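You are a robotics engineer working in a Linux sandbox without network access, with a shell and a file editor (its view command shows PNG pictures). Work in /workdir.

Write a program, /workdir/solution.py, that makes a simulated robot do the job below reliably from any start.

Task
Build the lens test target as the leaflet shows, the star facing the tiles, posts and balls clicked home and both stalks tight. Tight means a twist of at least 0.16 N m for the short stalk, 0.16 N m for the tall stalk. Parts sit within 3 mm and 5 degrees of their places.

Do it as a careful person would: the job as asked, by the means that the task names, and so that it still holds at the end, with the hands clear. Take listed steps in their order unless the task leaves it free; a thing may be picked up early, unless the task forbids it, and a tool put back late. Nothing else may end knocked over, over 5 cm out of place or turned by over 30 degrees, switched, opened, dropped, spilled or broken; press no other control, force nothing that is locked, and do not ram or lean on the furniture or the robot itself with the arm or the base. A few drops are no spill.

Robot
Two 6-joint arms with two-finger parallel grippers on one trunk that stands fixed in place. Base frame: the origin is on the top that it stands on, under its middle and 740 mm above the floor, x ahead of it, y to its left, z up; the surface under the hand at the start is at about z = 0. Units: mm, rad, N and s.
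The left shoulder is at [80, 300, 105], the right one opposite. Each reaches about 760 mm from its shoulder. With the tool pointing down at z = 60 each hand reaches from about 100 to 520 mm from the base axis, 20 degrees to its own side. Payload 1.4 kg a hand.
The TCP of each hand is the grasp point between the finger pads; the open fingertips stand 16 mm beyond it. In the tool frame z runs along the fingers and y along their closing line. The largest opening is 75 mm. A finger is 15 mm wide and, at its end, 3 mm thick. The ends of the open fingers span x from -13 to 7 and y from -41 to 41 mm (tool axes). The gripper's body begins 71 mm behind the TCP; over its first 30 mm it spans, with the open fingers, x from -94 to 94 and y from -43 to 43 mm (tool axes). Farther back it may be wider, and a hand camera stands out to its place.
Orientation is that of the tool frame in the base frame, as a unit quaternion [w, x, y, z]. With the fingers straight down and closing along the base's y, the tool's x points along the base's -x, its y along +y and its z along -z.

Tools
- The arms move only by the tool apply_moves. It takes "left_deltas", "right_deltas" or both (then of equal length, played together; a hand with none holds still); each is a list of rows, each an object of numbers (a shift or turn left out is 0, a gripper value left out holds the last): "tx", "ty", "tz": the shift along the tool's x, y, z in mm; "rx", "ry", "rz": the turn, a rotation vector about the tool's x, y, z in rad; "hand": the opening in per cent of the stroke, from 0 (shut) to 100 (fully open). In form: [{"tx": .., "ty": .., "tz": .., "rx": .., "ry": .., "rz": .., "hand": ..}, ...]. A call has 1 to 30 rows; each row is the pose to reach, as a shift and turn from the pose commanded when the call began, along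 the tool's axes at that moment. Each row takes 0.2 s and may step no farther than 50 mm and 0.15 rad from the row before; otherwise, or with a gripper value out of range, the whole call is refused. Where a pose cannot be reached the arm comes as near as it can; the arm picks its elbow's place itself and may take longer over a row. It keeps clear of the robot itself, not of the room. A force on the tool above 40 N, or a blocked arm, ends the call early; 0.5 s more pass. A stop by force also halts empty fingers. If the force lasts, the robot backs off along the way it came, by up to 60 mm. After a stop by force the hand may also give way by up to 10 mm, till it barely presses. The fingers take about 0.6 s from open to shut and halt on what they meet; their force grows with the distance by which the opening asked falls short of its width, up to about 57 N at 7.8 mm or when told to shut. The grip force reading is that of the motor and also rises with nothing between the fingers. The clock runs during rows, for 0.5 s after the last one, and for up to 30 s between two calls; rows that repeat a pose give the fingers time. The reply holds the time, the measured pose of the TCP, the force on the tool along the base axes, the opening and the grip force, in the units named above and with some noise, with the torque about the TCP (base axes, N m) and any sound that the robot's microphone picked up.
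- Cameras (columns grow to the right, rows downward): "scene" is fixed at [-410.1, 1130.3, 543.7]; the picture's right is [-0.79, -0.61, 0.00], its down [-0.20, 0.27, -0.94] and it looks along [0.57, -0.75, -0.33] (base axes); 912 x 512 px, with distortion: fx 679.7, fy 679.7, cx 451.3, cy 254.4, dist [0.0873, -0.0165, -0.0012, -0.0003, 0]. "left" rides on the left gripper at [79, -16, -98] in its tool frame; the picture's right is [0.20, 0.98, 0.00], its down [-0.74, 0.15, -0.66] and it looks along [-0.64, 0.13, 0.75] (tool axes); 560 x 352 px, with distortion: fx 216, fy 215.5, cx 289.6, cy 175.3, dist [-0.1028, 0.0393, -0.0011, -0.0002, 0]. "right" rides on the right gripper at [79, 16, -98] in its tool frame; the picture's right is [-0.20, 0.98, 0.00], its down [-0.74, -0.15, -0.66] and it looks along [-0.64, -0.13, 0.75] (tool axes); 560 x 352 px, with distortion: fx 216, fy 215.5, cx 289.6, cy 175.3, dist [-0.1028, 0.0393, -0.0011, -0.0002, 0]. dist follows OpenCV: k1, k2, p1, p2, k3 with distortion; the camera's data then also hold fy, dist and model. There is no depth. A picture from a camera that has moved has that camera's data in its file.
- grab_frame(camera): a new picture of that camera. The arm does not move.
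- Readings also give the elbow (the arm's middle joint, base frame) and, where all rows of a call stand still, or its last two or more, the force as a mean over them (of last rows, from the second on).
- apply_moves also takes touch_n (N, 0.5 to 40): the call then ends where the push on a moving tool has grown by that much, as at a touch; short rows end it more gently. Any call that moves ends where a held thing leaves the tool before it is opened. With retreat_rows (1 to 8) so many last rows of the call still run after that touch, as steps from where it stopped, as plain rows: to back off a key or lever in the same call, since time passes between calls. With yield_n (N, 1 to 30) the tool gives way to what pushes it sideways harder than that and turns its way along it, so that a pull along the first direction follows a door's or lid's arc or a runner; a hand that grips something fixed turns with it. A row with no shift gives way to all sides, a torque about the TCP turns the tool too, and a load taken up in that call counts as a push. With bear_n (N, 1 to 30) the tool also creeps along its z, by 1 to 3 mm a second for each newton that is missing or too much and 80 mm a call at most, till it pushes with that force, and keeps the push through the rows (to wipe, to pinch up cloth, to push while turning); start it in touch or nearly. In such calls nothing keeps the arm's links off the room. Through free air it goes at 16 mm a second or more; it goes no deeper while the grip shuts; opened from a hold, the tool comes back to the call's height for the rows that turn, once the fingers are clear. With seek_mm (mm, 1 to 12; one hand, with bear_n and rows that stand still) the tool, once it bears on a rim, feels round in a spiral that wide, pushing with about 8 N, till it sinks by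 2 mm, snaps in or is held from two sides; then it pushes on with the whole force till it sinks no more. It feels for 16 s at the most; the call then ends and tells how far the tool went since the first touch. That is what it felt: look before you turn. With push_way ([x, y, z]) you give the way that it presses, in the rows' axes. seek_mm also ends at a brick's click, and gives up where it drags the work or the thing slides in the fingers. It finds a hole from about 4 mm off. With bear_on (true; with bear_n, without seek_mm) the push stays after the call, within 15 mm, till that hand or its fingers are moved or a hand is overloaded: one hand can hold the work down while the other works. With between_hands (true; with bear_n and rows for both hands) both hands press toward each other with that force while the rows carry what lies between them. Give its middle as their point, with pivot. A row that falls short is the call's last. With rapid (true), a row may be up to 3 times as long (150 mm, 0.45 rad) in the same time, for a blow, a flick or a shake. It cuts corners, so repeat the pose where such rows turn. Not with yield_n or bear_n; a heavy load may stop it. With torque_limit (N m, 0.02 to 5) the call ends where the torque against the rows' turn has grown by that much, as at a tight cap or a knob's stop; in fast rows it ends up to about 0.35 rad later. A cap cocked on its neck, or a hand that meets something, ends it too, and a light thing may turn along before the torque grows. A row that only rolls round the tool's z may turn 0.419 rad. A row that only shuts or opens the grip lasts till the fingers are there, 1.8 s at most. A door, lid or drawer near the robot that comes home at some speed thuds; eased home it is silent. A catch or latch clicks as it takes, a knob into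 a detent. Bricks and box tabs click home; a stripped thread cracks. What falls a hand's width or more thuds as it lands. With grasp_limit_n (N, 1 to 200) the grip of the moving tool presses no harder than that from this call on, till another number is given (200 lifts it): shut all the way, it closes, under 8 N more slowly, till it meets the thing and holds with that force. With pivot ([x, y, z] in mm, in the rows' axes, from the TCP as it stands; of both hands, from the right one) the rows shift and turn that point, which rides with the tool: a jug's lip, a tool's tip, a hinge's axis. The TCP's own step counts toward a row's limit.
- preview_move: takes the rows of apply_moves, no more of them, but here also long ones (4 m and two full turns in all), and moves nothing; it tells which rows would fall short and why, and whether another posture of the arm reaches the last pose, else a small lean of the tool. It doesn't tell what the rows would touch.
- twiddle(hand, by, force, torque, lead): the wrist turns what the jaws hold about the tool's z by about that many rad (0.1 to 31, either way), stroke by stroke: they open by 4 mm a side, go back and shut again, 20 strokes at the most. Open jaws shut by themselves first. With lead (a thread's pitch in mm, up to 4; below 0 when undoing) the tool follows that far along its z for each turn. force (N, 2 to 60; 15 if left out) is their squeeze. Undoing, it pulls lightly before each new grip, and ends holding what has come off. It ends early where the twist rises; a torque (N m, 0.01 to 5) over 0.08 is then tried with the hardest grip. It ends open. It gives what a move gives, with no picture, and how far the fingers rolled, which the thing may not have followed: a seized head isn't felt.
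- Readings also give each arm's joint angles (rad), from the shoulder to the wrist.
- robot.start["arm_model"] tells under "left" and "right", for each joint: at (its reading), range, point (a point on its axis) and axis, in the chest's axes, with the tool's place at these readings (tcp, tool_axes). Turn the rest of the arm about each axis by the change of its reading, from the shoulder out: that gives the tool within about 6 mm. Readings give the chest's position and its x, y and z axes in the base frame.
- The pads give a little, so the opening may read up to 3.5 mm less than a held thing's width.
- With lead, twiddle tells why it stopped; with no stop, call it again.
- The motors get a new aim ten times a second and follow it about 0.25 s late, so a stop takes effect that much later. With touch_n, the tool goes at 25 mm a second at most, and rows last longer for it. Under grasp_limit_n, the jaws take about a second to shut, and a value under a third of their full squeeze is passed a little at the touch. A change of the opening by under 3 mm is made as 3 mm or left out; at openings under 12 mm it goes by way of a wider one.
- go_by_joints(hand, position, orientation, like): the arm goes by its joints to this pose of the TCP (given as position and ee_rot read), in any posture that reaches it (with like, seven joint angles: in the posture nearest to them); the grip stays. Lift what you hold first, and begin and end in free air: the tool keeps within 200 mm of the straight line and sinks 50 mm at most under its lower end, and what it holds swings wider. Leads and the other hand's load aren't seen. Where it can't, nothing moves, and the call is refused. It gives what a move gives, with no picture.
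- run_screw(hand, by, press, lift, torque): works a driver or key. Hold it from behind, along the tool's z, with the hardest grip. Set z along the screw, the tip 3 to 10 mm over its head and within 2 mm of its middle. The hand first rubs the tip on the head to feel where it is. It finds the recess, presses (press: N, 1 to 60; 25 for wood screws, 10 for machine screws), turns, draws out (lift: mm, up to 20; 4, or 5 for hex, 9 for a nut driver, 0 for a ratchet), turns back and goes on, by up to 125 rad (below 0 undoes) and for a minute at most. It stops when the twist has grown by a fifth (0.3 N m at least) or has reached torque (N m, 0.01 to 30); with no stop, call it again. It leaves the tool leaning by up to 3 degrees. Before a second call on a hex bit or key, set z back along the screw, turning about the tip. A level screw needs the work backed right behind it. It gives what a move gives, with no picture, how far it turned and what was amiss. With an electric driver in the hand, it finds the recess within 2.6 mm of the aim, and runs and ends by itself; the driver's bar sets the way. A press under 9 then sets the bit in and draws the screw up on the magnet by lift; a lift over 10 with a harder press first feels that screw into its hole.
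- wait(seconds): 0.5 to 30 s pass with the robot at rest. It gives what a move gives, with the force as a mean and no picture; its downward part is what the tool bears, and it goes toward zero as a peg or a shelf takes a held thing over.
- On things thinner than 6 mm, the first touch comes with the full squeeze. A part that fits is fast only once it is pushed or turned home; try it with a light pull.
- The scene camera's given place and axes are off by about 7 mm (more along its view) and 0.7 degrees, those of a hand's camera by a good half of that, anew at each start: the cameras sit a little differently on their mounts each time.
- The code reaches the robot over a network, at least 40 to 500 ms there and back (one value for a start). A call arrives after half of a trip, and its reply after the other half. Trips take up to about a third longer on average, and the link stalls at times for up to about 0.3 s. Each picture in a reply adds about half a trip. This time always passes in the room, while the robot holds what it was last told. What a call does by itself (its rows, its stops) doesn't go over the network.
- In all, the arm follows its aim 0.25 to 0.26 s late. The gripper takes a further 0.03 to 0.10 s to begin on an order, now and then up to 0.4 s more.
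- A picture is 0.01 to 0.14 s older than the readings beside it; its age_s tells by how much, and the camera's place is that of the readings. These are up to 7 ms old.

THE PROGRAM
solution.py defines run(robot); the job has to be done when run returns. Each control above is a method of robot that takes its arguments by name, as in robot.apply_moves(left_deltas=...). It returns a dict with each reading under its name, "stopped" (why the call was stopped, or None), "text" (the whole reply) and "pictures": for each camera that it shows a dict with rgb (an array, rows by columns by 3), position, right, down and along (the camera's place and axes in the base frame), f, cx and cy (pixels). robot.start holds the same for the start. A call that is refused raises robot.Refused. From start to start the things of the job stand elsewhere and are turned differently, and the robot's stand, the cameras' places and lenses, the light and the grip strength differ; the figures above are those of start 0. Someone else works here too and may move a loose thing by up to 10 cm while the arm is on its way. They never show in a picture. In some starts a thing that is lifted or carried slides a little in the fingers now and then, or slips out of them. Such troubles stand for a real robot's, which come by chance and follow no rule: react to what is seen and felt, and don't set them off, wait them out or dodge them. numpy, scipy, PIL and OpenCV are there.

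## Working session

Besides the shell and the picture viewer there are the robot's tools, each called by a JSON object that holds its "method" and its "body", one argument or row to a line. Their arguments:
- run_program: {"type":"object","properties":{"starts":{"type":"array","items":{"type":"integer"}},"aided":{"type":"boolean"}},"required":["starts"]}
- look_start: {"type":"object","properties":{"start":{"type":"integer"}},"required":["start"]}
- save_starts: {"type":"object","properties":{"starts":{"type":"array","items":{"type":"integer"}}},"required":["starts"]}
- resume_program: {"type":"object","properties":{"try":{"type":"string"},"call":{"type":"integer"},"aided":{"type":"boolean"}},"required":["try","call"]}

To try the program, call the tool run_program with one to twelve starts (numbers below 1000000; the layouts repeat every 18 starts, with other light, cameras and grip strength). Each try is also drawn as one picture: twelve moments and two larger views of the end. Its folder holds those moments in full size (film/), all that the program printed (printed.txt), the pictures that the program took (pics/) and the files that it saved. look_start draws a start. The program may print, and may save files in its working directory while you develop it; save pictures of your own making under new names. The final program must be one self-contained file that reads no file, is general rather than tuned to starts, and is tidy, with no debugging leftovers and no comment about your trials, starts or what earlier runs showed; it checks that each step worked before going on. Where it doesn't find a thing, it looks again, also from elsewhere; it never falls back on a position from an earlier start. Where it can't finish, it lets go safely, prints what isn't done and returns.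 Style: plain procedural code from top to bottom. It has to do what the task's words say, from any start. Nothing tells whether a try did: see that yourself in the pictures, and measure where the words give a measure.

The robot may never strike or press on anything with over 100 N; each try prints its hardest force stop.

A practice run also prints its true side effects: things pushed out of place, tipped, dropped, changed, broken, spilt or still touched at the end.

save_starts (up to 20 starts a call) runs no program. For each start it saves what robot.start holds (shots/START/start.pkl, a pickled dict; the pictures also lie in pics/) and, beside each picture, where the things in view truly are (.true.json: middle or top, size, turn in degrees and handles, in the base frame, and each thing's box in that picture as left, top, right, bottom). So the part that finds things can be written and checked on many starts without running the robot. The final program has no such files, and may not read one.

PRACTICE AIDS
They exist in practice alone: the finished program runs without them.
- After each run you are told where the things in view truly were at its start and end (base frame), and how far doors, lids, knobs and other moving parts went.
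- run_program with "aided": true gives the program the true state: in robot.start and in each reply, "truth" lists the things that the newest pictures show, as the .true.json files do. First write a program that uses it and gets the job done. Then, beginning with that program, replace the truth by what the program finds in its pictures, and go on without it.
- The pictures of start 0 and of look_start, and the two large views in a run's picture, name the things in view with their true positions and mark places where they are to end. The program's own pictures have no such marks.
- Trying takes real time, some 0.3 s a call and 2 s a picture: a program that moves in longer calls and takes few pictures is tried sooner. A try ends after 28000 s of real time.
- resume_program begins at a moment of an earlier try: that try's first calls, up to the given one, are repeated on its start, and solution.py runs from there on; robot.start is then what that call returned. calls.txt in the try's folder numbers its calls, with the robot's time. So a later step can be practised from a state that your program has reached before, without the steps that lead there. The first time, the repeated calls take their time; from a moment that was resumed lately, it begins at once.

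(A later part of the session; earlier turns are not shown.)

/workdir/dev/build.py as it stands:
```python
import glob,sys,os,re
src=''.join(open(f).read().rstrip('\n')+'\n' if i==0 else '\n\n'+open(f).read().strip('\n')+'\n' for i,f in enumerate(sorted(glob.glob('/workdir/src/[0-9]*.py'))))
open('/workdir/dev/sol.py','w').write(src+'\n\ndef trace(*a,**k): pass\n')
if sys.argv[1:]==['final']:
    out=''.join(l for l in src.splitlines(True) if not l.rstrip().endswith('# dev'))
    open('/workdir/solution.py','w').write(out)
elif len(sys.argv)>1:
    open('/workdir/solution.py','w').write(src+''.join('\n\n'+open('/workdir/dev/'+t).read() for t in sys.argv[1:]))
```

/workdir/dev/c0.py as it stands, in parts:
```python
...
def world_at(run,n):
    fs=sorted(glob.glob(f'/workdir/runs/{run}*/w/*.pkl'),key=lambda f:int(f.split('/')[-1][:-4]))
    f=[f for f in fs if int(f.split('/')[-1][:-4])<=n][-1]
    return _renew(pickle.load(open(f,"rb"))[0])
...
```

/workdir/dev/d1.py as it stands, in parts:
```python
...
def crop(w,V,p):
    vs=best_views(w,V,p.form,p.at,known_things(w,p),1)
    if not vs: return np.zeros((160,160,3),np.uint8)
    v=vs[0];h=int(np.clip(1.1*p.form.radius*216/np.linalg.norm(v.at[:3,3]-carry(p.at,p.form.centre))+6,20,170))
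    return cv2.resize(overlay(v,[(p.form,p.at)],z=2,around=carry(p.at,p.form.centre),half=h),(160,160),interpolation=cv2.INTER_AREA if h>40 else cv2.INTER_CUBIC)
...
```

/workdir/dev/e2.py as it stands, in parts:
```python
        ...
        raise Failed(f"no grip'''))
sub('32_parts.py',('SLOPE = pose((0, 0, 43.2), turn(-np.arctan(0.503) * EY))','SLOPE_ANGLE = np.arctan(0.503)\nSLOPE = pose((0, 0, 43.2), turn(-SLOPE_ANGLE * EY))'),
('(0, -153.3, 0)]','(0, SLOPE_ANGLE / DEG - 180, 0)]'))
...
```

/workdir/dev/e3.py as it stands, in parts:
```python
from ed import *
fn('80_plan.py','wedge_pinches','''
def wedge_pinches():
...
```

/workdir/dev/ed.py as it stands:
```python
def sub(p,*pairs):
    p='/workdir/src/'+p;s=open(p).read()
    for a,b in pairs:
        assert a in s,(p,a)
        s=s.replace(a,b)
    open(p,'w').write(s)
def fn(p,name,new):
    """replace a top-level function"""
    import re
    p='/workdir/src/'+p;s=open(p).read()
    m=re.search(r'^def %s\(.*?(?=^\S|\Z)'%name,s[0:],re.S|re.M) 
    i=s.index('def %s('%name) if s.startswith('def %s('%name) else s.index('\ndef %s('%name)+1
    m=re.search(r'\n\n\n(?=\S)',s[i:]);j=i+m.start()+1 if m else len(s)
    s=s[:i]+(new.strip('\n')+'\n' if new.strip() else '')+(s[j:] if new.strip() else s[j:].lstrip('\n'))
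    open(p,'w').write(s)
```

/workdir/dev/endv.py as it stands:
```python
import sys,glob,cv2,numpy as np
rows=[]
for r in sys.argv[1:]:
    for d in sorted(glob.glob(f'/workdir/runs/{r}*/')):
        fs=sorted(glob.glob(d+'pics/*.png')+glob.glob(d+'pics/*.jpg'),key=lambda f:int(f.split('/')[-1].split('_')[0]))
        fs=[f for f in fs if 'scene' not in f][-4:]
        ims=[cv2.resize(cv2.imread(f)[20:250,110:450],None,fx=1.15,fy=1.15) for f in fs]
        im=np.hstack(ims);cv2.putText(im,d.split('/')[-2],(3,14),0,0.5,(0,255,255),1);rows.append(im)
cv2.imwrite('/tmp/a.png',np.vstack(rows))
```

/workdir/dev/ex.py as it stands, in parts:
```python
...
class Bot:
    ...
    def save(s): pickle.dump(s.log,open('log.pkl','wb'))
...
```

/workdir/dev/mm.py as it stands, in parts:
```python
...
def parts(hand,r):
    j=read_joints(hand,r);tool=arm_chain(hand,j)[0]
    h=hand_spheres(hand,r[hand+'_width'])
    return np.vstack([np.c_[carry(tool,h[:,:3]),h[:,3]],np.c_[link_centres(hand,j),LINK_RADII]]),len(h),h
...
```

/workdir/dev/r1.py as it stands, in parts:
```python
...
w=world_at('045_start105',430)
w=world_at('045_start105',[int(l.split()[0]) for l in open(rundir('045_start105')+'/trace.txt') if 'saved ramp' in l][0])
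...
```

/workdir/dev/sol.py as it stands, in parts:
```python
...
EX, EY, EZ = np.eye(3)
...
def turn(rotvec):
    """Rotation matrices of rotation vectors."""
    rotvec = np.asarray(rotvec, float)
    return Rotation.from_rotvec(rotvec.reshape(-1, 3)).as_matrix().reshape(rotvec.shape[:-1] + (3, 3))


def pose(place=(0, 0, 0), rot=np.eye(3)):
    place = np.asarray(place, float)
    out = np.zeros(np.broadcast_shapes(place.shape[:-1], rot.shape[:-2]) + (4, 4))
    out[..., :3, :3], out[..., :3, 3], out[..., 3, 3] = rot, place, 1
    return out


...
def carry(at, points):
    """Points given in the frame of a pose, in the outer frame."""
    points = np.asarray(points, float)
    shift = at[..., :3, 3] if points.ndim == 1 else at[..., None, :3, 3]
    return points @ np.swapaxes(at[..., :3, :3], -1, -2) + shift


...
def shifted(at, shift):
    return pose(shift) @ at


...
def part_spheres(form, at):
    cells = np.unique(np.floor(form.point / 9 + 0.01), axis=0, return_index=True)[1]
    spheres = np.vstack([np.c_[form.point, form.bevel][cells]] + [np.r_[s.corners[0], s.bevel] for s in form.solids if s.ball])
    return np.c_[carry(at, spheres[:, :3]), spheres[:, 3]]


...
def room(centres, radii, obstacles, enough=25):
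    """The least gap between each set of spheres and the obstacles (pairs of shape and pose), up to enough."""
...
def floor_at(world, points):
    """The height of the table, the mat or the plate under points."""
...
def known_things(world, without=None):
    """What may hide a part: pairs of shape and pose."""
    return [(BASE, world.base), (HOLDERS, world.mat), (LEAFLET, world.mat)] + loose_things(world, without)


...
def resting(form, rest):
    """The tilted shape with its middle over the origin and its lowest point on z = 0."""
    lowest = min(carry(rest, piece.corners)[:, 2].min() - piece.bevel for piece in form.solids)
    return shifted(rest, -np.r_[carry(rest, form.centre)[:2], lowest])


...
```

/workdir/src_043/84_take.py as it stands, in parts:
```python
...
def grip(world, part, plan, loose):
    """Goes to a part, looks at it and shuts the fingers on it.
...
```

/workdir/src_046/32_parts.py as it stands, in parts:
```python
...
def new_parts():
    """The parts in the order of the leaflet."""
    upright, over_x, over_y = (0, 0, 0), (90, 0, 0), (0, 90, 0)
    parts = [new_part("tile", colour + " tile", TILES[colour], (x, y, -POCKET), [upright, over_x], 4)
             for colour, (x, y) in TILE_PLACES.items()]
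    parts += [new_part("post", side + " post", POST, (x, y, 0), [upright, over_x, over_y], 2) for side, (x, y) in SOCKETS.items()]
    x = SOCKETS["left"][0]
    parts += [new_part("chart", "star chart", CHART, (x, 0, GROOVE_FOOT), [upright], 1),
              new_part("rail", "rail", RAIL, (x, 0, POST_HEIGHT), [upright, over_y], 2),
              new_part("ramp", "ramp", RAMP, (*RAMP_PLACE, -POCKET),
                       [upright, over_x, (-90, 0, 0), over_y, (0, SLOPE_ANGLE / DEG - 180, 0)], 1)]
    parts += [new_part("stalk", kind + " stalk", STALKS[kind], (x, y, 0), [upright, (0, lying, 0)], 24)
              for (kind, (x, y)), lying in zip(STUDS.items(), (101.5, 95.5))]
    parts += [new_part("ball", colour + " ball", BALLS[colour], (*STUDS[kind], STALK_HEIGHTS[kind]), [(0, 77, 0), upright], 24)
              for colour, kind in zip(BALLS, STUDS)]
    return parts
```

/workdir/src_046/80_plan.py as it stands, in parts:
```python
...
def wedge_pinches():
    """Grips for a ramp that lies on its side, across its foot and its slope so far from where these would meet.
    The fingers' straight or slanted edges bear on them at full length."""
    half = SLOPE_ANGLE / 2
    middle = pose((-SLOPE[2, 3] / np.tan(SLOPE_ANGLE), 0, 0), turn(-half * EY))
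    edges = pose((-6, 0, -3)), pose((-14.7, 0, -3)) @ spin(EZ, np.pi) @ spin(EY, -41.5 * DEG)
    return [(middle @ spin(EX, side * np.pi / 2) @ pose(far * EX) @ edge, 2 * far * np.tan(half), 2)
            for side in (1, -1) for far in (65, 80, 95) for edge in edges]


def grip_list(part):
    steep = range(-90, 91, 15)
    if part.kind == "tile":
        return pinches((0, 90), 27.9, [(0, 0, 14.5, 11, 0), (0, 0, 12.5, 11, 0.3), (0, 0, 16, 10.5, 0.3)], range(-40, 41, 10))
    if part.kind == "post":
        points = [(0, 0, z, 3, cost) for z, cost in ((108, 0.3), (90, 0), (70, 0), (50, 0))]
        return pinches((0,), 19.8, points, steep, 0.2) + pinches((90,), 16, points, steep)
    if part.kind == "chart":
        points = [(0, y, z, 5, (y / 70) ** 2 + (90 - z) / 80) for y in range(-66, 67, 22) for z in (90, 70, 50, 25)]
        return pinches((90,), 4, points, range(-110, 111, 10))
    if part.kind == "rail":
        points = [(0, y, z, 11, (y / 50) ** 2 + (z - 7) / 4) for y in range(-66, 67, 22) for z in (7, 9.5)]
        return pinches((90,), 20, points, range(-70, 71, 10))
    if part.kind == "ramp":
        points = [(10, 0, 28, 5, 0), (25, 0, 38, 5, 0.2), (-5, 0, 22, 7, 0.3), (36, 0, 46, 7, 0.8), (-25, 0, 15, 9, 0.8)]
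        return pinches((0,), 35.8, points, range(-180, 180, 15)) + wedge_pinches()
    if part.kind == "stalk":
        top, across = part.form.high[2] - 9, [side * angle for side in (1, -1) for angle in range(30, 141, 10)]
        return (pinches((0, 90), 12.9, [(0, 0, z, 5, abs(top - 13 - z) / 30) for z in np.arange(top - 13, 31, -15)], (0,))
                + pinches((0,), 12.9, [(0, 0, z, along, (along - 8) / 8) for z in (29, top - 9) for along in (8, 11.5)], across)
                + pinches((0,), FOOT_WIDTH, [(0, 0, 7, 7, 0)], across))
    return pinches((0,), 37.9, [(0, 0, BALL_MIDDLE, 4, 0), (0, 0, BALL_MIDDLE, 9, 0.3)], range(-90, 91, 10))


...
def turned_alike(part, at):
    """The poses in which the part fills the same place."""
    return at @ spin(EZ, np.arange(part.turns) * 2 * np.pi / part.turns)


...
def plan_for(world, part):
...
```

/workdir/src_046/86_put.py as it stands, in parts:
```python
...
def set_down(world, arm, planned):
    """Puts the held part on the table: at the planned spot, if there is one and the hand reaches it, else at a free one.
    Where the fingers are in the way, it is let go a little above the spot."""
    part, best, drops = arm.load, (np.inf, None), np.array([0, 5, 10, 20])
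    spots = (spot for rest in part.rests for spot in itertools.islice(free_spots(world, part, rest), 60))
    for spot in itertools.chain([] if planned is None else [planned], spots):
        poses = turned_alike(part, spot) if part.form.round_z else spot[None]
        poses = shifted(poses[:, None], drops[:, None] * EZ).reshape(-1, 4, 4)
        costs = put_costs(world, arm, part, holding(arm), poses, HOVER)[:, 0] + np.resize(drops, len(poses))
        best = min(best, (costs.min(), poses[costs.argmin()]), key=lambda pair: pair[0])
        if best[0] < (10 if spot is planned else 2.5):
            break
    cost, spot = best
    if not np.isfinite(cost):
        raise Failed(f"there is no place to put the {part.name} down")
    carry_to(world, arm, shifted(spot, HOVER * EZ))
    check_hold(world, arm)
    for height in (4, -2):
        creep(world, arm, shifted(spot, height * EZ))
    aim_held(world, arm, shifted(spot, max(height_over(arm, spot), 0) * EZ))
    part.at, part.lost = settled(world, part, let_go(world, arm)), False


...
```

```bash
cd /workdir/dev; cat r1.py | head -30; python3 - <<'E'
from ed import *
sub('80_plan.py',('''        points = [(0, 0, z, 3, cost) for z, cost in ((108, 0.3), (90, 0), (70, 0), (50, 0))]
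''','''        points = [(0, 0, z, along, 0.3 * (z > 100) + (along - 3) / 5) for z in (108, 90, 70, 50) for along in (3, 11)]
'''))
sub('32_parts.py',('POST, (x, y, 0), [upright, over_x, over_y], 2)','POST, (x, y, 0), [over_y, over_x], 2)'))
sub('86_put.py',('''        poses = turned_alike(part, spot) if part.form.round_z else spot[None]
        poses = shifted(poses[:, None], drops[:, None] * EZ).reshape(-1, 4, 4)
''','''        poses = shifted(turned_alike(part, spot)[:, None], drops[:, None] * EZ).reshape(-1, 4, 4)
'''))
E
python3 build.py; cat > p5.py <<'E'
from c0 import *
import time
sol.trace=lambda *a,**k:None
rng=np.random.default_rng(int(sys.argv[2]))
run=sys.argv[1];w=world_at(run,100);w.robot=None
for p in w.parts[:9]: p.at=w.base@p.seat;p.placed=True
part=w.parts[9]
pl=plan_for(w,part);print('holder',pl.arm.name,round(pl.cost,1),pl.grip[:3,3],pl.grip[:3,2])
for i in range(14):
    while 1:
        place=carry(w.mat,np.r_[rng.uniform((-110,-330),(100,-160)),0]);place[2]=floor_at(w,place)
        at=pose(place,turn(rng.uniform(0,6.3)*EZ))@resting(part.form,part.rests[i%2]);s=part_spheres(part.form,at)
        if room(s[None,:,:3],s[:,3],known_things(w,part))[0]>1: break
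    part.at=at;t=time.process_time()
    try:
        pl=plan_for(w,part);print(place.round(),i%2,'room %.0f'%room(s[None,:,:3],s[:,3],known_things(w,part))[0],pl.arm.name,round(pl.cost,1),'spot' if pl.spot is not None else 'meet' if pl.passing else 'direct','askew' if pl.askew else '',pl.grip[:3,3],pl.grip[:3,2],'%.0fs'%(time.process_time()-t))
    except Failed as e: print(place.round(),e)
E
export OMP_NUM_THREADS=1; python3 p5.py 043_start84 1 > /tmp/a.txt 2>&1 & python3 p5.py 043_start92 2; wait; cat /tmp/a.txt
```

```text
from vv import *
import time
w=world_at('045_start105',430)
w=world_at('045_start105',[int(l.split()[0]) for l in open(rundir('045_start105')+'/trace.txt') if 'saved ramp' in l][0])
part=w.parts[13];print(part.at[:3,3],part.placed,len(grips_of(part).at))
for k,rest in list(enumerate(part.rests))[1:3]:
    for at in itertools.islice(free_spots(w,part,rest),12):
        part.at=at;t=time.time()
        try: p=plan_for(w,part);print(k,at[:3,3].round(),p.arm.name,round(p.cost,1),'spot' if p.spot is not None else 'meet' if p.passing else 'direct',p.askew,round(p.width,1),p.grip[:3,3],p.grip[:3,2],p.passing and (part.grips.at[p.passing.second][:3,3],part.grips.at[p.passing.second][:3,2]),round(time.time()-t))
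        except Failed as e: print(k,at[:3,3].round(),e)
holder right 0.4 [-2.4 -0.  92.1] [ 0.5  0.  -0.9]
[ 344. -440.    8.] 0 room 2 right 15.4 spot askew [-30.7  -3.1 104.5] [ 1.  -0.1 -0. ] 5s
[ 424. -579.    8.] 1 room 2 right 28.2 direct askew [-8.  14.  85.8] [ 0.1 -1.   0.2] 7s
[ 299. -591.    8.] 0 room 15 right 11.3 spot  [-11.  -0.  89.] [ 1.  0. -0.] 1s
[ 302. -594.    8.] 1 room 1 right 7.5 direct  [ 0.   7.1 58.5] [-0.  -0.7 -0.7] 1s
[ 288. -531.    8.] 0 room 1 right 11.5 spot  [-9.  -0.  56.4] [ 0.9  0.  -0.5] 1s
[ 388. -596.    8.] 1 room 3 right 26.8 direct askew [-2.4 14.2 87.1] [ 0.1 -1.   0.1] 7s
[ 296. -554.    8.] 0 room 8 right 3.0 direct  [-10.    0.   74.6] [ 0.9 -0.  -0.5] 0s
[ 393. -548.    8.] 1 room 6 right 26.3 direct askew [-5.2 11.6 88.1] [ 0.1 -1.   0. ] 8s
[ 310. -531.    8.] 0 room 6 right 3.0 direct  [-10.    0.   94.6] [ 0.9 -0.  -0.5] 0s
[ 319. -586.    8.] 1 room 5 right 21.8 spot askew [-14.5  22.8 105.4] [ 0.9 -0.3 -0.3] 10s
[ 350. -513.    8.] 0 room 5 right 17.6 spot askew [-28.8   5.6  96.8] [0.9 0.1 0.4] 4s
[ 393. -489.    8.] 1 room 9 right 27.4 direct askew [  3.9  17.5 110.2] [ 0.  -0.9 -0.4] 13s
[ 283. -589.    8.] 0 room 14 right 4.5 direct  [-10.9  -0.  109.9] [ 1.   0.  -0.3] 0s
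[ 413. -592.    8.] 1 room 9 right 25.9 direct askew [ 0.1 10.4 48.6] [ 0.1 -1.   0. ] 6s
holder right 0.4 [-2.4 -0.  92.1] [ 0.5  0.  -0.9]
[ 362. -277.    8.] 0 room 7 right 5.6 direct  [-10.   -0.  112.6] [ 0.9  0.  -0.5] 0s
[ 309. -255.    8.] 1 room 2 right 7.1 meet  [ 0. 11. 51.] [-0. -1. -0.] 2s
[ 280. -191.    8.] 0 room 14 right 4.6 direct  [-10.9   0.  109.9] [ 1.  -0.  -0.3] 0s
[ 272. -185.    8.] 1 room 5 right 6.3 meet  [ 0.   9.  56.4] [-0.  -0.9 -0.5] 2s
[ 289. -192.    8.] 0 room 2 right 3.0 direct  [-10.   -0.   94.6] [ 0.9  0.  -0.5] 0s
[ 282. -256.    8.] 1 room 6 right 6.9 meet  [ 0.  10.4 73.8] [-0.  -1.  -0.3] 2s
[ 413. -278.    8.] 0 room 4 right 8.3 meet  [-9.  -0.  76.4] [ 0.9  0.  -0.5] 1s
[ 290. -265.    8.] 1 room 4 right 9.4 meet  [ 0. 11. 49.] [-0. -1. -0.] 1s
[ 445. -278.    8.] 0 room 6 right 11.6 spot askew [-14.3  -6.7 108.4] [ 1.  -0.  -0.2] 6s
[ 443. -233.    8.] 1 room 6 right 23.4 spot askew [-11.9  26.8 103.8] [ 0.9 -0.4 -0.3] 9s
[ 274. -268.    8.] 0 room 15 right 6.2 meet  [-11.   0.  51.] [ 1.  0. -0.] 1s
[ 299. -213.    8.] 1 room 5 right 7.6 meet  [ 0. 11. 51.] [-0. -1. -0.] 2s
[ 276. -270.    8.] 0 room 6 right 5.6 direct  [-10.9   0.  109.9] [ 1.  -0.  -0.3] 0s
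[ 452. -246.    8.] 1 room 4 right 31.2 direct askew [-19.6  16.5 103.3] [ 0.3 -1.  -0. ] 11s
```

```bash
cd /workdir/dev; grep -h "PLAN ramp" ../runs/046*/trace.txt | cut -c1-120; python3 - <<'E'
from ed import *
sub('80_plan.py',('''2 * far * np.tan(half), 2)''','''2 * far * np.tan(half), 2 + (95 - far) / 20)'''))
E
echo '{}' > cfg.json; python3 build.py; python3 build.py t_common.py t_full.py; cp -r ../src ../src_048
```

```text
755 PLAN ramp right 0.09 direct [7.7 -0.0 32.6] [0.3 -0.0 -1.0]
777 PLAN ramp right 7.87 meet [-7.8 -3.0 18.5] [0.6 0.7 0.2]
583 PLAN ramp right 4.97 meet [41.7 -0.0 50.2] [-0.7 0.0 -0.7]
604 PLAN ramp right 4.97 meet [41.7 0.0 50.2] [-0.7 -0.0 -0.7]
454 PLAN ramp right 0.06 direct [7.7 -0.0 32.6] [0.3 -0.0 -1.0]
485 PLAN ramp right 0.06 direct [7.7 0.0 32.6] [0.3 0.0 -1.0]
511 PLAN ramp right 15.30 spot [-29.2 10.9 18.7] [0.6 -0.5 -0.6]
525 PLAN ramp right 0.06 direct [7.7 0.0 32.6] [0.3 0.0 -1.0]
753 PLAN ramp right 4.97 meet [41.7 0.0 50.2] [-0.7 -0.0 -0.7]
756 PLAN ramp right 4.96 meet [41.7 0.0 50.2] [-0.7 -0.0 -0.7]
832 PLAN ramp right 4.98 meet [41.7 0.0 50.2] [-0.7 -0.0 -0.7]
835 PLAN ramp right 4.98 meet [41.7 -0.0 50.2] [-0.7 0.0 -0.7]
```

{"method": "run_program", "body": {
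  "starts": [108,109,110,111,112,113,114,115,116,117,118,119]
}}

```text
start 108: the program ran to its end; ended at 1681 s after 753 calls; force stops 0; side effects: none; picture: runs/048_start108/film.png
truly, at the start (base frame, mm): target base middle [380.0, 130.0, 24.0], turned -90.0 degrees; white tile middle [458.0, 528.0, 17.0], turned 34.0 degrees; grey tile middle [237.0, 502.0, 17.0], turned 172.0 degrees; black tile middle [396.0, 419.0, 17.0], turned 46.0 degrees; teal tile middle [342.0, 393.0, 17.0], turned -1.0 degrees; purple tile middle [479.0, 346.0, 17.0], turned 67.0 degrees; yellow tile middle [182.0, 414.0, 13.0], turned 172.0 degrees; red tile middle [507.0, 429.0, 17.0], turned -47.0 degrees; green tile middle [395.0, 366.0, 17.0], turned 35.0 degrees; blue tile middle [240.0, 277.0, 17.0], turned -86.0 degrees; star chart middle [482.0, -140.0, 59.0], turned -90.0 degrees; orange rail middle [209.0, 82.0, 14.0], turned 92.0 degrees; focus ramp middle [387.0, -313.0, 40.0], turned -5.0 degrees; grooved post middle [420.0, -70.0, 74.0], turned -90.0 degrees; grooved post middle [420.0, -135.0, 74.0], turned -90.0 degrees; short stalk middle [344.0, -96.0, 18.0], turned -26.0 degrees
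truly, at the end (base frame, mm): target base middle [380.0, 130.0, 24.0], turned -90.0 degrees; white tile middle [398.0, 176.0, 30.0], turned -90.0 degrees; grey tile middle [398.0, 130.0, 30.0], turned 90.0 degrees; black tile middle [399.0, 84.0, 30.0], turned -90.0 degrees; teal tile middle [353.0, 176.0, 30.0], turned 180.0 degrees; purple tile middle [352.0, 130.0, 30.0], turned 0.0 degrees; yellow tile middle [353.0, 84.0, 30.0], turned 180.0 degrees; red tile middle [306.0, 176.0, 30.0], turned 180.0 degrees; green tile middle [306.0, 130.0, 30.0], turned 90.0 degrees; blue tile middle [306.0, 84.0, 30.0], turned -90.0 degrees; star chart middle [460.0, 130.0, 93.0], turned -90.0 degrees; orange rail middle [461.0, 129.0, 152.0], turned 90.0 degrees; focus ramp middle [345.0, 16.0, 55.0], turned -90.0 degrees; grooved post middle [460.0, 215.0, 94.0], turned -90.0 degrees; grooved post middle [460.0, 45.0, 94.0], turned -90.0 degrees; short stalk middle [312.0, 243.0, 55.0], turned -167.0 degrees
The short stalk took a twist of 0.32 N m.
The tall stalk took a twist of 0.33 N m.
The lens test target is built.

start 109: the simulator could not run this start; take another

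start 110: the program ran to its end; ended at 1615 s after 814 calls; force stops 0; side effects: none; picture: runs/048_start110/film.png
truly, at the start (base frame, mm): target base middle [380.0, -270.0, 24.0], turned -90.0 degrees; white tile middle [331.0, -84.0, 17.0], turned -70.0 degrees; grey tile middle [225.0, 95.0, 17.0], turned -42.0 degrees; black tile middle [357.0, -12.0, 17.0], turned 107.0 degrees; teal tile middle [224.0, -78.0, 17.0], turned 163.0 degrees; yellow tile middle [243.0, 42.0, 17.0], turned 25.0 degrees; red tile middle [231.0, -133.0, 17.0], turned 154.0 degrees; green tile middle [443.0, 139.0, 17.0], turned -62.0 degrees; star chart middle [482.0, -540.0, 59.0], turned -90.0 degrees; orange rail middle [184.0, -280.0, 13.0], turned 115.0 degrees; focus ramp middle [339.0, -650.0, 42.0], turned -178.0 degrees; grooved post middle [420.0, -470.0, 74.0], turned -90.0 degrees; grooved post middle [420.0, -535.0, 74.0], turned -90.0 degrees; short stalk middle [345.0, -470.0, 35.0], turned -90.0 degrees; mirror ball middle [52.0, -485.0, 17.0], turned 171.0 degrees; tall stalk middle [345.0, -545.0, 53.0], turned -90.0 degrees
truly, at the end (base frame, mm): target base middle [361.0, -275.0, 24.0], turned -93.0 degrees; white tile middle [382.0, -230.0, 30.0], turned -3.0 degrees; grey tile middle [380.0, -276.0, 30.0], turned 87.0 degrees; black tile middle [377.0, -321.0, 30.0], turned 87.0 degrees; teal tile middle [335.0, -228.0, 30.0], turned 178.0 degrees; purple tile middle [334.0, -274.0, 30.0], turned -2.0 degrees; yellow tile middle [331.0, -320.0, 30.0], turned 87.0 degrees; red tile middle [290.0, -226.0, 30.0], turned -92.0 degrees; green tile middle [288.0, -271.0, 30.0], turned -92.0 degrees; blue tile middle [285.0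, -318.0, 30.0], turned 87.0 degrees; star chart middle [441.0, -278.0, 93.0], turned -93.0 degrees; orange rail middle [441.0, -279.0, 152.0], turned 87.0 degrees; focus ramp middle [322.0, -387.0, 55.0], turned -93.0 degrees; grooved post middle [445.0, -194.0, 94.0], turned -92.0 degrees; grooved post middle [438.0, -364.0, 94.0], turned -91.0 degrees; short stalk middle [299.0, -159.0, 55.0], turned 63.0 degrees
While working on the yellow tile: the yellow tile is not where it was.
While working on the rail: the rail is not where it was.
While working on the ramp: the ramp lies a little aside.
The short stalk took a twist of 0.38 N m.
The tall stalk took a twist of 0.37 N m.
While working on the mirror ball: the mirror ball lies a little aside.
While working on the mirror ball: the mirror ball is not where it was.
The lens test target is built.

start 111: the program ran to its end; ended at 1736 s after 1107 calls; force stops 0; side effects: none; picture: runs/048_start111/film.png
truly, at the start (base frame, mm): target base middle [380.0, 130.0, 24.0], turned -90.0 degrees; white tile middle [494.0, 440.0, 17.0], turned 69.0 degrees; grey tile middle [240.0, 445.0, 17.0], turned -98.0 degrees; black tile middle [403.0, 453.0, 17.0], turned 167.0 degrees; teal tile middle [481.0, 514.0, 17.0], turned -101.0 degrees; purple tile middle [378.0, 337.0, 17.0], turned 79.0 degrees; yellow tile middle [127.0, 403.0, 9.0], turned -90.0 degrees; red tile middle [329.0, 335.0, 17.0], turned 101.0 degrees; green tile middle [274.0, 337.0, 17.0], turned 164.0 degrees; blue tile middle [414.0, 514.0, 17.0], turned -116.0 degrees; star chart middle [482.0, -140.0, 59.0], turned -90.0 degrees; focus ramp middle [350.0, -277.0, 42.0], turned 69.0 degrees; grooved post middle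 [420.0, -70.0, 74.0], turned -90.0 degrees; grooved post middle [420.0, -135.0, 74.0], turned -90.0 degrees; mirror ball middle [210.0, -153.0, 25.0], turned 17.0 degrees; tall stalk middle [324.0, -179.0, 18.0], turned 72.0 degrees
truly, at the end (base frame, mm): target base middle [388.0, 137.0, 24.0], turned -93.0 degrees; white tile middle [409.0, 182.0, 30.0], turned -4.0 degrees; grey tile middle [406.0, 135.0, 30.0], turned 177.0 degrees; black tile middle [404.0, 90.0, 30.0], turned 87.0 degrees; teal tile middle [362.0, 184.0, 30.0], turned -93.0 degrees; purple tile middle [360.0, 138.0, 30.0], turned -3.0 degrees; yellow tile middle [358.0, 92.0, 30.0], turned -93.0 degrees; red tile middle [316.0, 186.0, 30.0], turned -3.0 degrees; green tile middle [314.0, 141.0, 30.0], turned 87.0 degrees; blue tile middle [311.0, 95.0, 30.0], turned -92.0 degrees; star chart middle [468.0, 132.0, 93.0], turned -93.0 degrees; orange rail middle [467.0, 132.0, 152.0], turned 87.0 degrees; focus ramp middle [347.0, 24.0, 55.0], turned -93.0 degrees; grooved post middle [472.0, 217.0, 94.0], turned -93.0 degrees; grooved post middle [463.0, 48.0, 94.0], turned -93.0 degrees; short stalk middle [326.0, 253.0, 55.0], turned -42.0 degrees
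While working on the grey tile: the grey tile is not where it was.
The short stalk took a twist of 0.33 N m.
While working on the tall stalk: the tall stalk slipped out of the fingers.
The tall stalk took a twist of 0.38 N m.
While working on the grey ball: the grey ball is not where it was.
While working on the grey ball: the grey ball does not go in.
While working on the grey ball: the left arm does not reach there.
The lens test target is built.

start 112: the program ran to its end; ended at 1410 s after 839 calls; force stops 0; side effects: none; picture: runs/048_start112/film.png
truly, at the start (base frame, mm): target base middle [380.0, -20.0, 24.0], turned -90.0 degrees; white tile middle [473.0, 329.0, 17.0], turned 73.0 degrees; grey tile middle [244.0, 323.0, 17.0], turned 18.0 degrees; black tile middle [381.0, 389.0, 17.0], turned -51.0 degrees; teal tile middle [298.0, 182.0, 17.0], turned 48.0 degrees; purple tile middle [451.0, 180.0, 17.0], turned -73.0 degrees; yellow tile middle [179.0, 296.0, 13.0], turned 132.0 degrees; red tile middle [526.0, 243.0, 14.0], turned 36.0 degrees; green tile middle [401.0, 312.0, 17.0], turned 48.0 degrees; blue tile middle [387.0, 217.0, 17.0], turned -107.0 degrees; star chart middle [482.0, -290.0, 59.0], turned -90.0 degrees; orange rail middle [124.0, 23.0, 6.0], turned -87.0 degrees; focus ramp middle [335.0, -365.0, 42.0], turned -90.0 degrees; grooved post middle [420.0, -220.0, 74.0], turned -90.0 degrees; grooved post middle [420.0, -285.0, 74.0], turned -87.0 degrees; short stalk middle [345.0, -220.0, 35.0], turned -90.0 degrees
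truly, at the end (base frame, mm): target base middle [380.0, -20.0, 24.0], turned -90.0 degrees; white tile middle [398.0, 26.0, 30.0], turned -90.0 degrees; grey tile middle [398.0, -20.0, 30.0], turned 1.0 degrees; black tile middle [398.0, -65.0, 30.0], turned -90.0 degrees; teal tile middle [352.0, 26.0, 30.0], turned 91.0 degrees; purple tile middle [352.0, -20.0, 30.0], turned -90.0 degrees; yellow tile middle [352.0, -66.0, 30.0], turned -90.0 degrees; red tile middle [306.0, 26.0, 30.0], turned 0.0 degrees; green tile middle [306.0, -20.0, 30.0], turned 0.0 degrees; blue tile middle [305.0, -66.0, 30.0], turned 1.0 degrees; star chart middle [459.0, -20.0, 93.0], turned -90.0 degrees; orange rail middle [460.0, -19.0, 152.0], turned -90.0 degrees; focus ramp middle [345.0, -134.0, 55.0], turned -89.0 degrees; grooved post middle [460.0, 65.0, 94.0], turned -91.0 degrees; grooved post middle [460.0, -105.0, 94.0], turned -89.0 degrees; short stalk middle [312.0, 93.0, 55.0], turned 170.0 degrees
The short stalk took a twist of 0.47 N m.
The tall stalk took a twist of 0.59 N m.
The lens test target is built.

start 113: the program ran to its end; ended at 1582 s after 848 calls; force stops 0; side effects: none; picture: runs/048_start113/film.png
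truly, at the start (base frame, mm): target base middle [380.0, 30.0, 24.0], turned -90.0 degrees; white tile middle [505.0, 424.0, 17.0], turned -108.0 degrees; grey tile middle [223.0, 254.0, 17.0], turned -27.0 degrees; teal tile middle [513.0, 369.0, 17.0], turned 149.0 degrees; purple tile middle [443.0, 213.0, 17.0], turned -59.0 degrees; yellow tile middle [290.0, 255.0, 17.0], turned 170.0 degrees; red tile middle [363.0, 416.0, 17.0], turned 8.0 degrees; green tile middle [506.0, 288.0, 17.0], turned -105.0 degrees; blue tile middle [361.0, 329.0, 17.0], turned -133.0 degrees; star chart middle [482.0, -240.0, 59.0], turned -90.0 degrees; orange rail middle [200.0, 9.0, 14.0], turned -123.0 degrees; focus ramp middle [343.0, -325.0, 42.0], turned 88.0 degrees; grooved post middle [420.0, -170.0, 74.0], turned -90.0 degrees; grooved post middle [420.0, -235.0, 74.0], turned -90.0 degrees; short stalk middle [345.0, -170.0, 35.0], turned -90.0 degrees; mirror ball middle [275.0, -183.0, 25.0], turned 77.0 degrees
truly, at the end (base frame, mm): target base middle [380.0, 30.0, 24.0], turned -90.0 degrees; white tile middle [398.0, 76.0, 30.0], turned 90.0 degrees; grey tile middle [399.0, 30.0, 30.0], turned 0.0 degrees; black tile middle [398.0, -16.0, 30.0], turned -180.0 degrees; teal tile middle [352.0, 76.0, 30.0], turned 90.0 degrees; purple tile middle [353.0, 30.0, 30.0], turned -90.0 degrees; yellow tile middle [353.0, -16.0, 30.0], turned -90.0 degrees; red tile middle [306.0, 76.0, 30.0], turned 0.0 degrees; green tile middle [306.0, 30.0, 30.0], turned 179.0 degrees; blue tile middle [306.0, -16.0, 30.0], turned -90.0 degrees; star chart middle [460.0, 29.0, 93.0], turned -90.0 degrees; orange rail middle [460.0, 30.0, 152.0], turned -90.0 degrees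; focus ramp middle [345.0, -84.0, 55.0], turned -90.0 degrees; grooved post middle [460.0, 115.0, 94.0], turned -90.0 degrees; grooved post middle [460.0, -55.0, 94.0], turned -89.0 degrees; short stalk middle [312.0, 143.0, 55.0], turned 60.0 degrees
The short stalk took a twist of 0.53 N m.
The tall stalk took a twist of 0.41 N m.
The lens test target is built.

start 114: the program ran to its end; ended at 1491 s after 882 calls; force stops 0; side effects: none; picture: runs/048_start114/film.png
truly, at the start (base frame, mm): target base middle [380.0, 30.0, 24.0], turned -90.0 degrees; white tile middle [364.0, 223.0, 17.0], turned -95.0 degrees; grey tile middle [252.0, 386.0, 17.0], turned -82.0 degrees; black tile middle [394.0, 370.0, 17.0], turned -167.0 degrees; teal tile middle [240.0, 240.0, 17.0], turned -98.0 degrees; purple tile middle [457.0, 217.0, 17.0], turned -83.0 degrees; yellow tile middle [184.0, 375.0, 14.0], turned -142.0 degrees; red tile middle [444.0, 368.0, 17.0], turned -47.0 degrees; green tile middle [481.0, 304.0, 17.0], turned -10.0 degrees; blue tile middle [499.0, 416.0, 17.0], turned -23.0 degrees; star chart middle [482.0, -240.0, 59.0], turned -90.0 degrees; orange rail middle [172.0, -29.0, 11.0], turned 101.0 degrees; focus ramp middle [361.0, -395.0, 42.0], turned 133.0 degrees; grooved post middle [420.0, -170.0, 74.0], turned -90.0 degrees; grooved post middle [420.0, -235.0, 74.0], turned -90.0 degrees; short stalk middle [339.0, -192.0, 18.0], turned -31.0 degrees
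truly, at the end (base frame, mm): target base middle [380.0, 30.0, 24.0], turned -90.0 degrees; white tile middle [398.0, 76.0, 30.0], turned 90.0 degrees; grey tile middle [398.0, 30.0, 30.0], turned -180.0 degrees; black tile middle [398.0, -16.0, 30.0], turned 90.0 degrees; teal tile middle [352.0, 77.0, 30.0], turned 180.0 degrees; purple tile middle [352.0, 30.0, 30.0], turned -90.0 degrees; yellow tile middle [352.0, -16.0, 30.0], turned -90.0 degrees; red tile middle [306.0, 76.0, 30.0], turned -90.0 degrees; green tile middle [306.0, 30.0, 30.0], turned -90.0 degrees; blue tile middle [306.0, -15.0, 30.0], turned 0.0 degrees; star chart middle [460.0, 31.0, 93.0], turned -90.0 degrees; orange rail middle [460.0, 30.0, 152.0], turned 90.0 degrees; focus ramp middle [345.0, -84.0, 55.0], turned -90.0 degrees; grooved post middle [460.0, 115.0, 94.0], turned -90.0 degrees; grooved post middle [460.0, -55.0, 94.0], turned -90.0 degrees; short stalk middle [312.0, 143.0, 55.0], turned -5.0 degrees
While working on the short stalk: the short stalk lies a little aside.
The short stalk took a twist of 0.32 N m.
The tall stalk took a twist of 0.47 N m.
The lens test target is built.

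start 115: the program ran to its end; ended at 1430 s after 750 calls; force stops 0; side effects: none; picture: runs/048_start115/film.png
truly, at the start (base frame, mm): target base middle [330.0, 80.0, 24.0], turned -90.0 degrees; grey tile middle [270.0, 480.0, 17.0], turned 96.0 degrees; black tile middle [436.0, 349.0, 17.0], turned 162.0 degrees; teal tile middle [246.0, 265.0, 17.0], turned -151.0 degrees; purple tile middle [375.0, 285.0, 17.0], turned -100.0 degrees; yellow tile middle [204.0, 397.0, 17.0], turned 23.0 degrees; red tile middle [331.0, 442.0, 17.0], turned 179.0 degrees; green tile middle [344.0, 378.0, 17.0], turned 27.0 degrees; blue tile middle [300.0, 285.0, 17.0], turned -79.0 degrees; star chart middle [432.0, -190.0, 59.0], turned -90.0 degrees; orange rail middle [151.0, 69.0, 14.0], turned 126.0 degrees; focus ramp middle [266.0, -301.0, 42.0], turned -80.0 degrees; grooved post middle [370.0, -120.0, 74.0], turned -90.0 degrees; grooved post middle [370.0, -185.0, 74.0], turned -90.0 degrees; short stalk middle [267.0, -123.0, 18.0], turned 135.0 degrees; mirror ball middle [21.0, -131.0, 17.0], turned 163.0 degrees
truly, at the end (base frame, mm): target base middle [330.0, 80.0, 24.0], turned -90.0 degrees; white tile middle [348.0, 126.0, 30.0], turned 89.0 degrees; grey tile middle [348.0, 80.0, 30.0], turned -1.0 degrees; black tile middle [348.0, 34.0, 30.0], turned 0.0 degrees; teal tile middle [302.0, 126.0, 30.0], turned 90.0 degrees; purple tile middle [302.0, 80.0, 30.0], turned -180.0 degrees; yellow tile middle [302.0, 35.0, 30.0], turned 90.0 degrees; red tile middle [257.0, 126.0, 30.0], turned 90.0 degrees; green tile middle [256.0, 80.0, 30.0], turned 0.0 degrees; blue tile middle [256.0, 34.0, 30.0], turned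 0.0 degrees; star chart middle [411.0, 81.0, 93.0], turned -90.0 degrees; orange rail middle [411.0, 81.0, 152.0], turned 90.0 degrees; focus ramp middle [295.0, -34.0, 55.0], turned -90.0 degrees; grooved post middle [410.0, 165.0, 94.0], turned -90.0 degrees; grooved post middle [410.0, -5.0, 94.0], turned -89.0 degrees; short stalk middle [262.0, 193.0, 55.0], turned -2.0 degrees
The short stalk took a twist of 0.48 N m.
The tall stalk took a twist of 0.32 N m.
While working on the mirror ball: the mirror ball lies a little aside.
The lens test target is built.

start 116: the program ran to its end; ended at 1687 s after 853 calls; force stops 0; side effects: none; picture: runs/048_start116/film.png
truly, at the start (base frame, mm): target base middle [330.0, -20.0, 24.0], turned -90.0 degrees; white tile middle [373.0, 383.0, 17.0], turned -55.0 degrees; grey tile middle [175.0, 256.0, 17.0], turned -117.0 degrees; black tile middle [474.0, 227.0, 14.0], turned -62.0 degrees; teal tile middle [381.0, 323.0, 17.0], turned -163.0 degrees; purple tile middle [393.0, 178.0, 17.0], turned 19.0 degrees; yellow tile middle [133.0, 304.0, 13.0], turned 98.0 degrees; red tile middle [286.0, 196.0, 17.0], turned 133.0 degrees; green tile middle [310.0, 377.0, 17.0], turned -118.0 degrees; star chart middle [432.0, -290.0, 59.0], turned -90.0 degrees; orange rail middle [132.0, -5.0, 13.0], turned 51.0 degrees; focus ramp middle [288.0, -420.0, 42.0], turned -143.0 degrees; grooved post middle [370.0, -220.0, 74.0], turned -90.0 degrees; grooved post middle [370.0, -285.0, 74.0], turned -90.0 degrees; short stalk middle [295.0, -220.0, 35.0], turned -90.0 degrees; mirror ball middle [172.0, -200.0, 25.0], turned -80.0 degrees
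truly, at the end (base frame, mm): target base middle [330.0, -20.0, 24.0], turned -90.0 degrees; white tile middle [349.0, 25.0, 30.0], turned 180.0 degrees; grey tile middle [348.0, -20.0, 30.0], turned 90.0 degrees; black tile middle [349.0, -66.0, 30.0], turned -90.0 degrees; teal tile middle [303.0, 26.0, 30.0], turned -180.0 degrees; purple tile middle [302.0, -20.0, 30.0], turned 0.0 degrees; yellow tile middle [302.0, -66.0, 30.0], turned 180.0 degrees; red tile middle [256.0, 25.0, 30.0], turned 0.0 degrees; green tile middle [256.0, -21.0, 30.0], turned 90.0 degrees; blue tile middle [256.0, -66.0, 30.0], turned -180.0 degrees; star chart middle [410.0, -19.0, 93.0], turned -90.0 degrees; orange rail middle [410.0, -20.0, 152.0], turned 90.0 degrees; focus ramp middle [295.0, -134.0, 55.0], turned -90.0 degrees; grooved post middle [410.0, 65.0, 94.0], turned -90.0 degrees; grooved post middle [410.0, -105.0, 94.0], turned -89.0 degrees; short stalk middle [262.0, 93.0, 55.0], turned 83.0 degrees
The short stalk took a twist of 0.36 N m.
The tall stalk took a twist of 0.52 N m.
The lens test target is built.

start 117: the program ran to its end; ended at 1467 s after 872 calls; force stops 0; side effects: none; picture: runs/048_start117/film.png
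truly, at the start (base frame, mm): target base middle [380.0, 30.0, 24.0], turned -90.0 degrees; white tile middle [422.0, 401.0, 17.0], turned 79.0 degrees; grey tile middle [263.0, 281.0, 17.0], turned -18.0 degrees; black tile middle [244.0, 186.0, 17.0], turned -158.0 degrees; teal tile middle [275.0, 235.0, 17.0], turned -86.0 degrees; purple tile middle [469.0, 240.0, 17.0], turned -108.0 degrees; red tile middle [381.0, 355.0, 17.0], turned -180.0 degrees; green tile middle [383.0, 462.0, 14.0], turned 167.0 degrees; blue tile middle [352.0, 256.0, 17.0], turned -82.0 degrees; star chart middle [482.0, -240.0, 59.0], turned -90.0 degrees; focus ramp middle [321.0, -333.0, 42.0], turned -163.0 degrees; grooved post middle [420.0, -170.0, 74.0], turned -90.0 degrees; grooved post middle [420.0, -235.0, 74.0], turned -90.0 degrees; short stalk middle [345.0, -170.0, 35.0], turned -90.0 degrees; mirror ball middle [236.0, -244.0, 25.0], turned -122.0 degrees; tall stalk middle [345.0, -245.0, 53.0], turned -90.0 degrees
truly, at the end (base frame, mm): target base middle [380.0, 30.0, 24.0], turned -90.0 degrees; white tile middle [398.0, 77.0, 30.0], turned -90.0 degrees; grey tile middle [398.0, 30.0, 30.0], turned 180.0 degrees; black tile middle [399.0, -16.0, 30.0], turned -90.0 degrees; teal tile middle [353.0, 76.0, 30.0], turned 0.0 degrees; purple tile middle [353.0, 30.0, 30.0], turned 0.0 degrees; yellow tile middle [352.0, -16.0, 30.0], turned -90.0 degrees; red tile middle [307.0, 77.0, 30.0], turned -180.0 degrees; green tile middle [306.0, 30.0, 30.0], turned 91.0 degrees; blue tile middle [306.0, -16.0, 30.0], turned 0.0 degrees; star chart middle [460.0, 29.0, 93.0], turned -90.0 degrees; orange rail middle [460.0, 31.0, 152.0], turned -90.0 degrees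; focus ramp middle [345.0, -84.0, 55.0], turned -90.0 degrees; grooved post middle [460.0, 115.0, 94.0], turned -90.0 degrees; grooved post middle [460.0, -55.0, 94.0], turned -89.0 degrees; short stalk middle [312.0, 143.0, 55.0], turned 175.0 degrees
While working on the rail: the fingers did not get the rail.
The short stalk took a twist of 0.59 N m.
The tall stalk took a twist of 0.32 N m.
The lens test target is built.

start 118: the program ran to its end; ended at 1616 s after 829 calls; force stops 0; side effects: none; picture: runs/048_start118/film.png
truly, at the start (base frame, mm): target base middle [380.0, -70.0, 24.0], turned -90.0 degrees; white tile middle [331.0, 130.0, 17.0], turned -67.0 degrees; grey tile middle [242.0, 269.0, 17.0], turned -178.0 degrees; black tile middle [223.0, 109.0, 17.0], turned 76.0 degrees; teal tile middle [401.0, 231.0, 17.0], turned -154.0 degrees; purple tile middle [462.0, 139.0, 17.0], turned -72.0 degrees; yellow tile middle [180.0, 171.0, 13.0], turned 161.0 degrees; red tile middle [347.0, 298.0, 17.0], turned 28.0 degrees; green tile middle [468.0, 327.0, 17.0], turned 111.0 degrees; blue tile middle [400.0, 304.0, 17.0], turned -55.0 degrees; star chart middle [482.0, -340.0, 59.0], turned -90.0 degrees; orange rail middle [165.0, -56.0, 11.0], turned -116.0 degrees; focus ramp middle [348.0, -408.0, 42.0], turned 75.0 degrees; grooved post middle [420.0, -270.0, 74.0], turned -90.0 degrees; grooved post middle [420.0, -335.0, 74.0], turned -90.0 degrees; short stalk middle [332.0, -254.0, 18.0], turned -51.0 degrees
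truly, at the end (base frame, mm): target base middle [380.0, -70.0, 24.0], turned -90.0 degrees; white tile middle [398.0, -24.0, 30.0], turned -91.0 degrees; grey tile middle [399.0, -69.0, 30.0], turned 180.0 degrees; black tile middle [398.0, -115.0, 30.0], turned 0.0 degrees; teal tile middle [353.0, -23.0, 30.0], turned 180.0 degrees; purple tile middle [352.0, -70.0, 30.0], turned -90.0 degrees; yellow tile middle [353.0, -116.0, 30.0], turned 90.0 degrees; red tile middle [307.0, -24.0, 30.0], turned 0.0 degrees; green tile middle [307.0, -70.0, 30.0], turned 90.0 degrees; blue tile middle [306.0, -115.0, 30.0], turned 180.0 degrees; star chart middle [461.0, -70.0, 93.0], turned -90.0 degrees; orange rail middle [461.0, -69.0, 152.0], turned -90.0 degrees; focus ramp middle [345.0, -184.0, 55.0], turned -90.0 degrees; grooved post middle [461.0, 15.0, 94.0], turned -89.0 degrees; grooved post middle [460.0, -155.0, 94.0], turned -90.0 degrees; short stalk middle [313.0, 43.0, 55.0], turned -175.0 degrees
The short stalk took a twist of 0.33 N m.
The tall stalk took a twist of 0.55 N m.
The lens test target is built.

start 119: the program ran to its end; ended at 1498 s after 823 calls; force stops 0; side effects: none; picture: runs/048_start119/film.png
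truly, at the start (base frame, mm): target base middle [380.0, 130.0, 24.0], turned -90.0 degrees; white tile middle [442.0, 462.0, 17.0], turned 87.0 degrees; grey tile middle [265.0, 516.0, 17.0], turned -72.0 degrees; black tile middle [465.0, 537.0, 17.0], turned -89.0 degrees; teal tile middle [364.0, 428.0, 17.0], turned 29.0 degrees; purple tile middle [413.0, 325.0, 17.0], turned -72.0 degrees; yellow tile middle [206.0, 516.0, 17.0], turned 22.0 degrees; red tile middle [357.0, 539.0, 17.0], turned -153.0 degrees; green tile middle [507.0, 390.0, 17.0], turned -65.0 degrees; blue tile middle [187.0, 261.0, 14.0], turned 90.0 degrees; star chart middle [482.0, -140.0, 59.0], turned -90.0 degrees; orange rail middle [106.0, 78.0, 6.0], turned -83.0 degrees; focus ramp middle [310.0, -228.0, 42.0], turned -89.0 degrees; grooved post middle [420.0, -70.0, 74.0], turned -90.0 degrees; grooved post middle [420.0, -135.0, 74.0], turned -90.0 degrees; short stalk middle [334.0, -111.0, 18.0], turned -113.0 degrees
truly, at the end (base frame, mm): target base middle [380.0, 130.0, 24.0], turned -90.0 degrees; white tile middle [399.0, 176.0, 30.0], turned 0.0 degrees; grey tile middle [398.0, 130.0, 30.0], turned 180.0 degrees; black tile middle [398.0, 84.0, 30.0], turned -90.0 degrees; teal tile middle [353.0, 176.0, 30.0], turned 0.0 degrees; purple tile middle [353.0, 130.0, 30.0], turned 90.0 degrees; yellow tile middle [353.0, 84.0, 30.0], turned -91.0 degrees; red tile middle [307.0, 176.0, 30.0], turned -180.0 degrees; green tile middle [307.0, 130.0, 30.0], turned -180.0 degrees; blue tile middle [306.0, 84.0, 30.0], turned 90.0 degrees; star chart middle [460.0, 129.0, 93.0], turned -90.0 degrees; orange rail middle [461.0, 131.0, 152.0], turned 90.0 degrees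; focus ramp middle [345.0, 16.0, 55.0], turned -90.0 degrees; grooved post middle [461.0, 215.0, 94.0], turned -90.0 degrees; grooved post middle [460.0, 45.0, 94.0], turned -90.0 degrees; short stalk middle [313.0, 243.0, 55.0], turned 10.0 degrees
While working on the blue tile: the blue tile is not where it was.
The short stalk took a twist of 0.32 N m.
The tall stalk took a twist of 0.51 N m.
The lens test target is built.
```

```bash
cd /workdir/dev; for s in 110 111; do grep -n "BASE MOVED\|TROUBLE\|JAM" ../runs/048_start$s/trace.txt | cut -c1-150; echo; done; python3 endv.py 048; python3 -c "
from PIL import Image;im=Image.open('/tmp/a.png');print(im.size);w,h=im.size;im.crop((0,0,w,h//2)).save('/tmp/a1.png');im.crop((0,h//2,w,h)).save('/tmp/a2.png')"
```

```text
105:147 TROUBLE yellow tile the yellow tile is not where it was
274:326 BASE MOVED [-19.2 -5.5 0.7 0.3 -0.0 -2.4]
339:394 TROUBLE rail the rail is not where it was
385:445 TROUBLE ramp the ramp lies a little aside
530:686 TROUBLE mirror ball the mirror ball lies a little aside
534:689 TROUBLE mirror ball the mirror ball is not where it was

61:106 TROUBLE grey tile the grey tile is not where it was
537:602 TROUBLE tall stalk the tall stalk slipped out of the fingers
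664:826 TROUBLE grey ball the grey ball is not where it was
855:984 TROUBLE grey ball the grey ball does not go in
906:1037 BASE MOVED [4.8 4.4 1.7 -0.1 -0.1 -1.8]
924:1048 BASE MOVED [2.8 2.3 0.5 -0.0 -0.0 -1.1]
936:1051 TROUBLE grey ball the left arm does not reach there

(1564, 2904)
```

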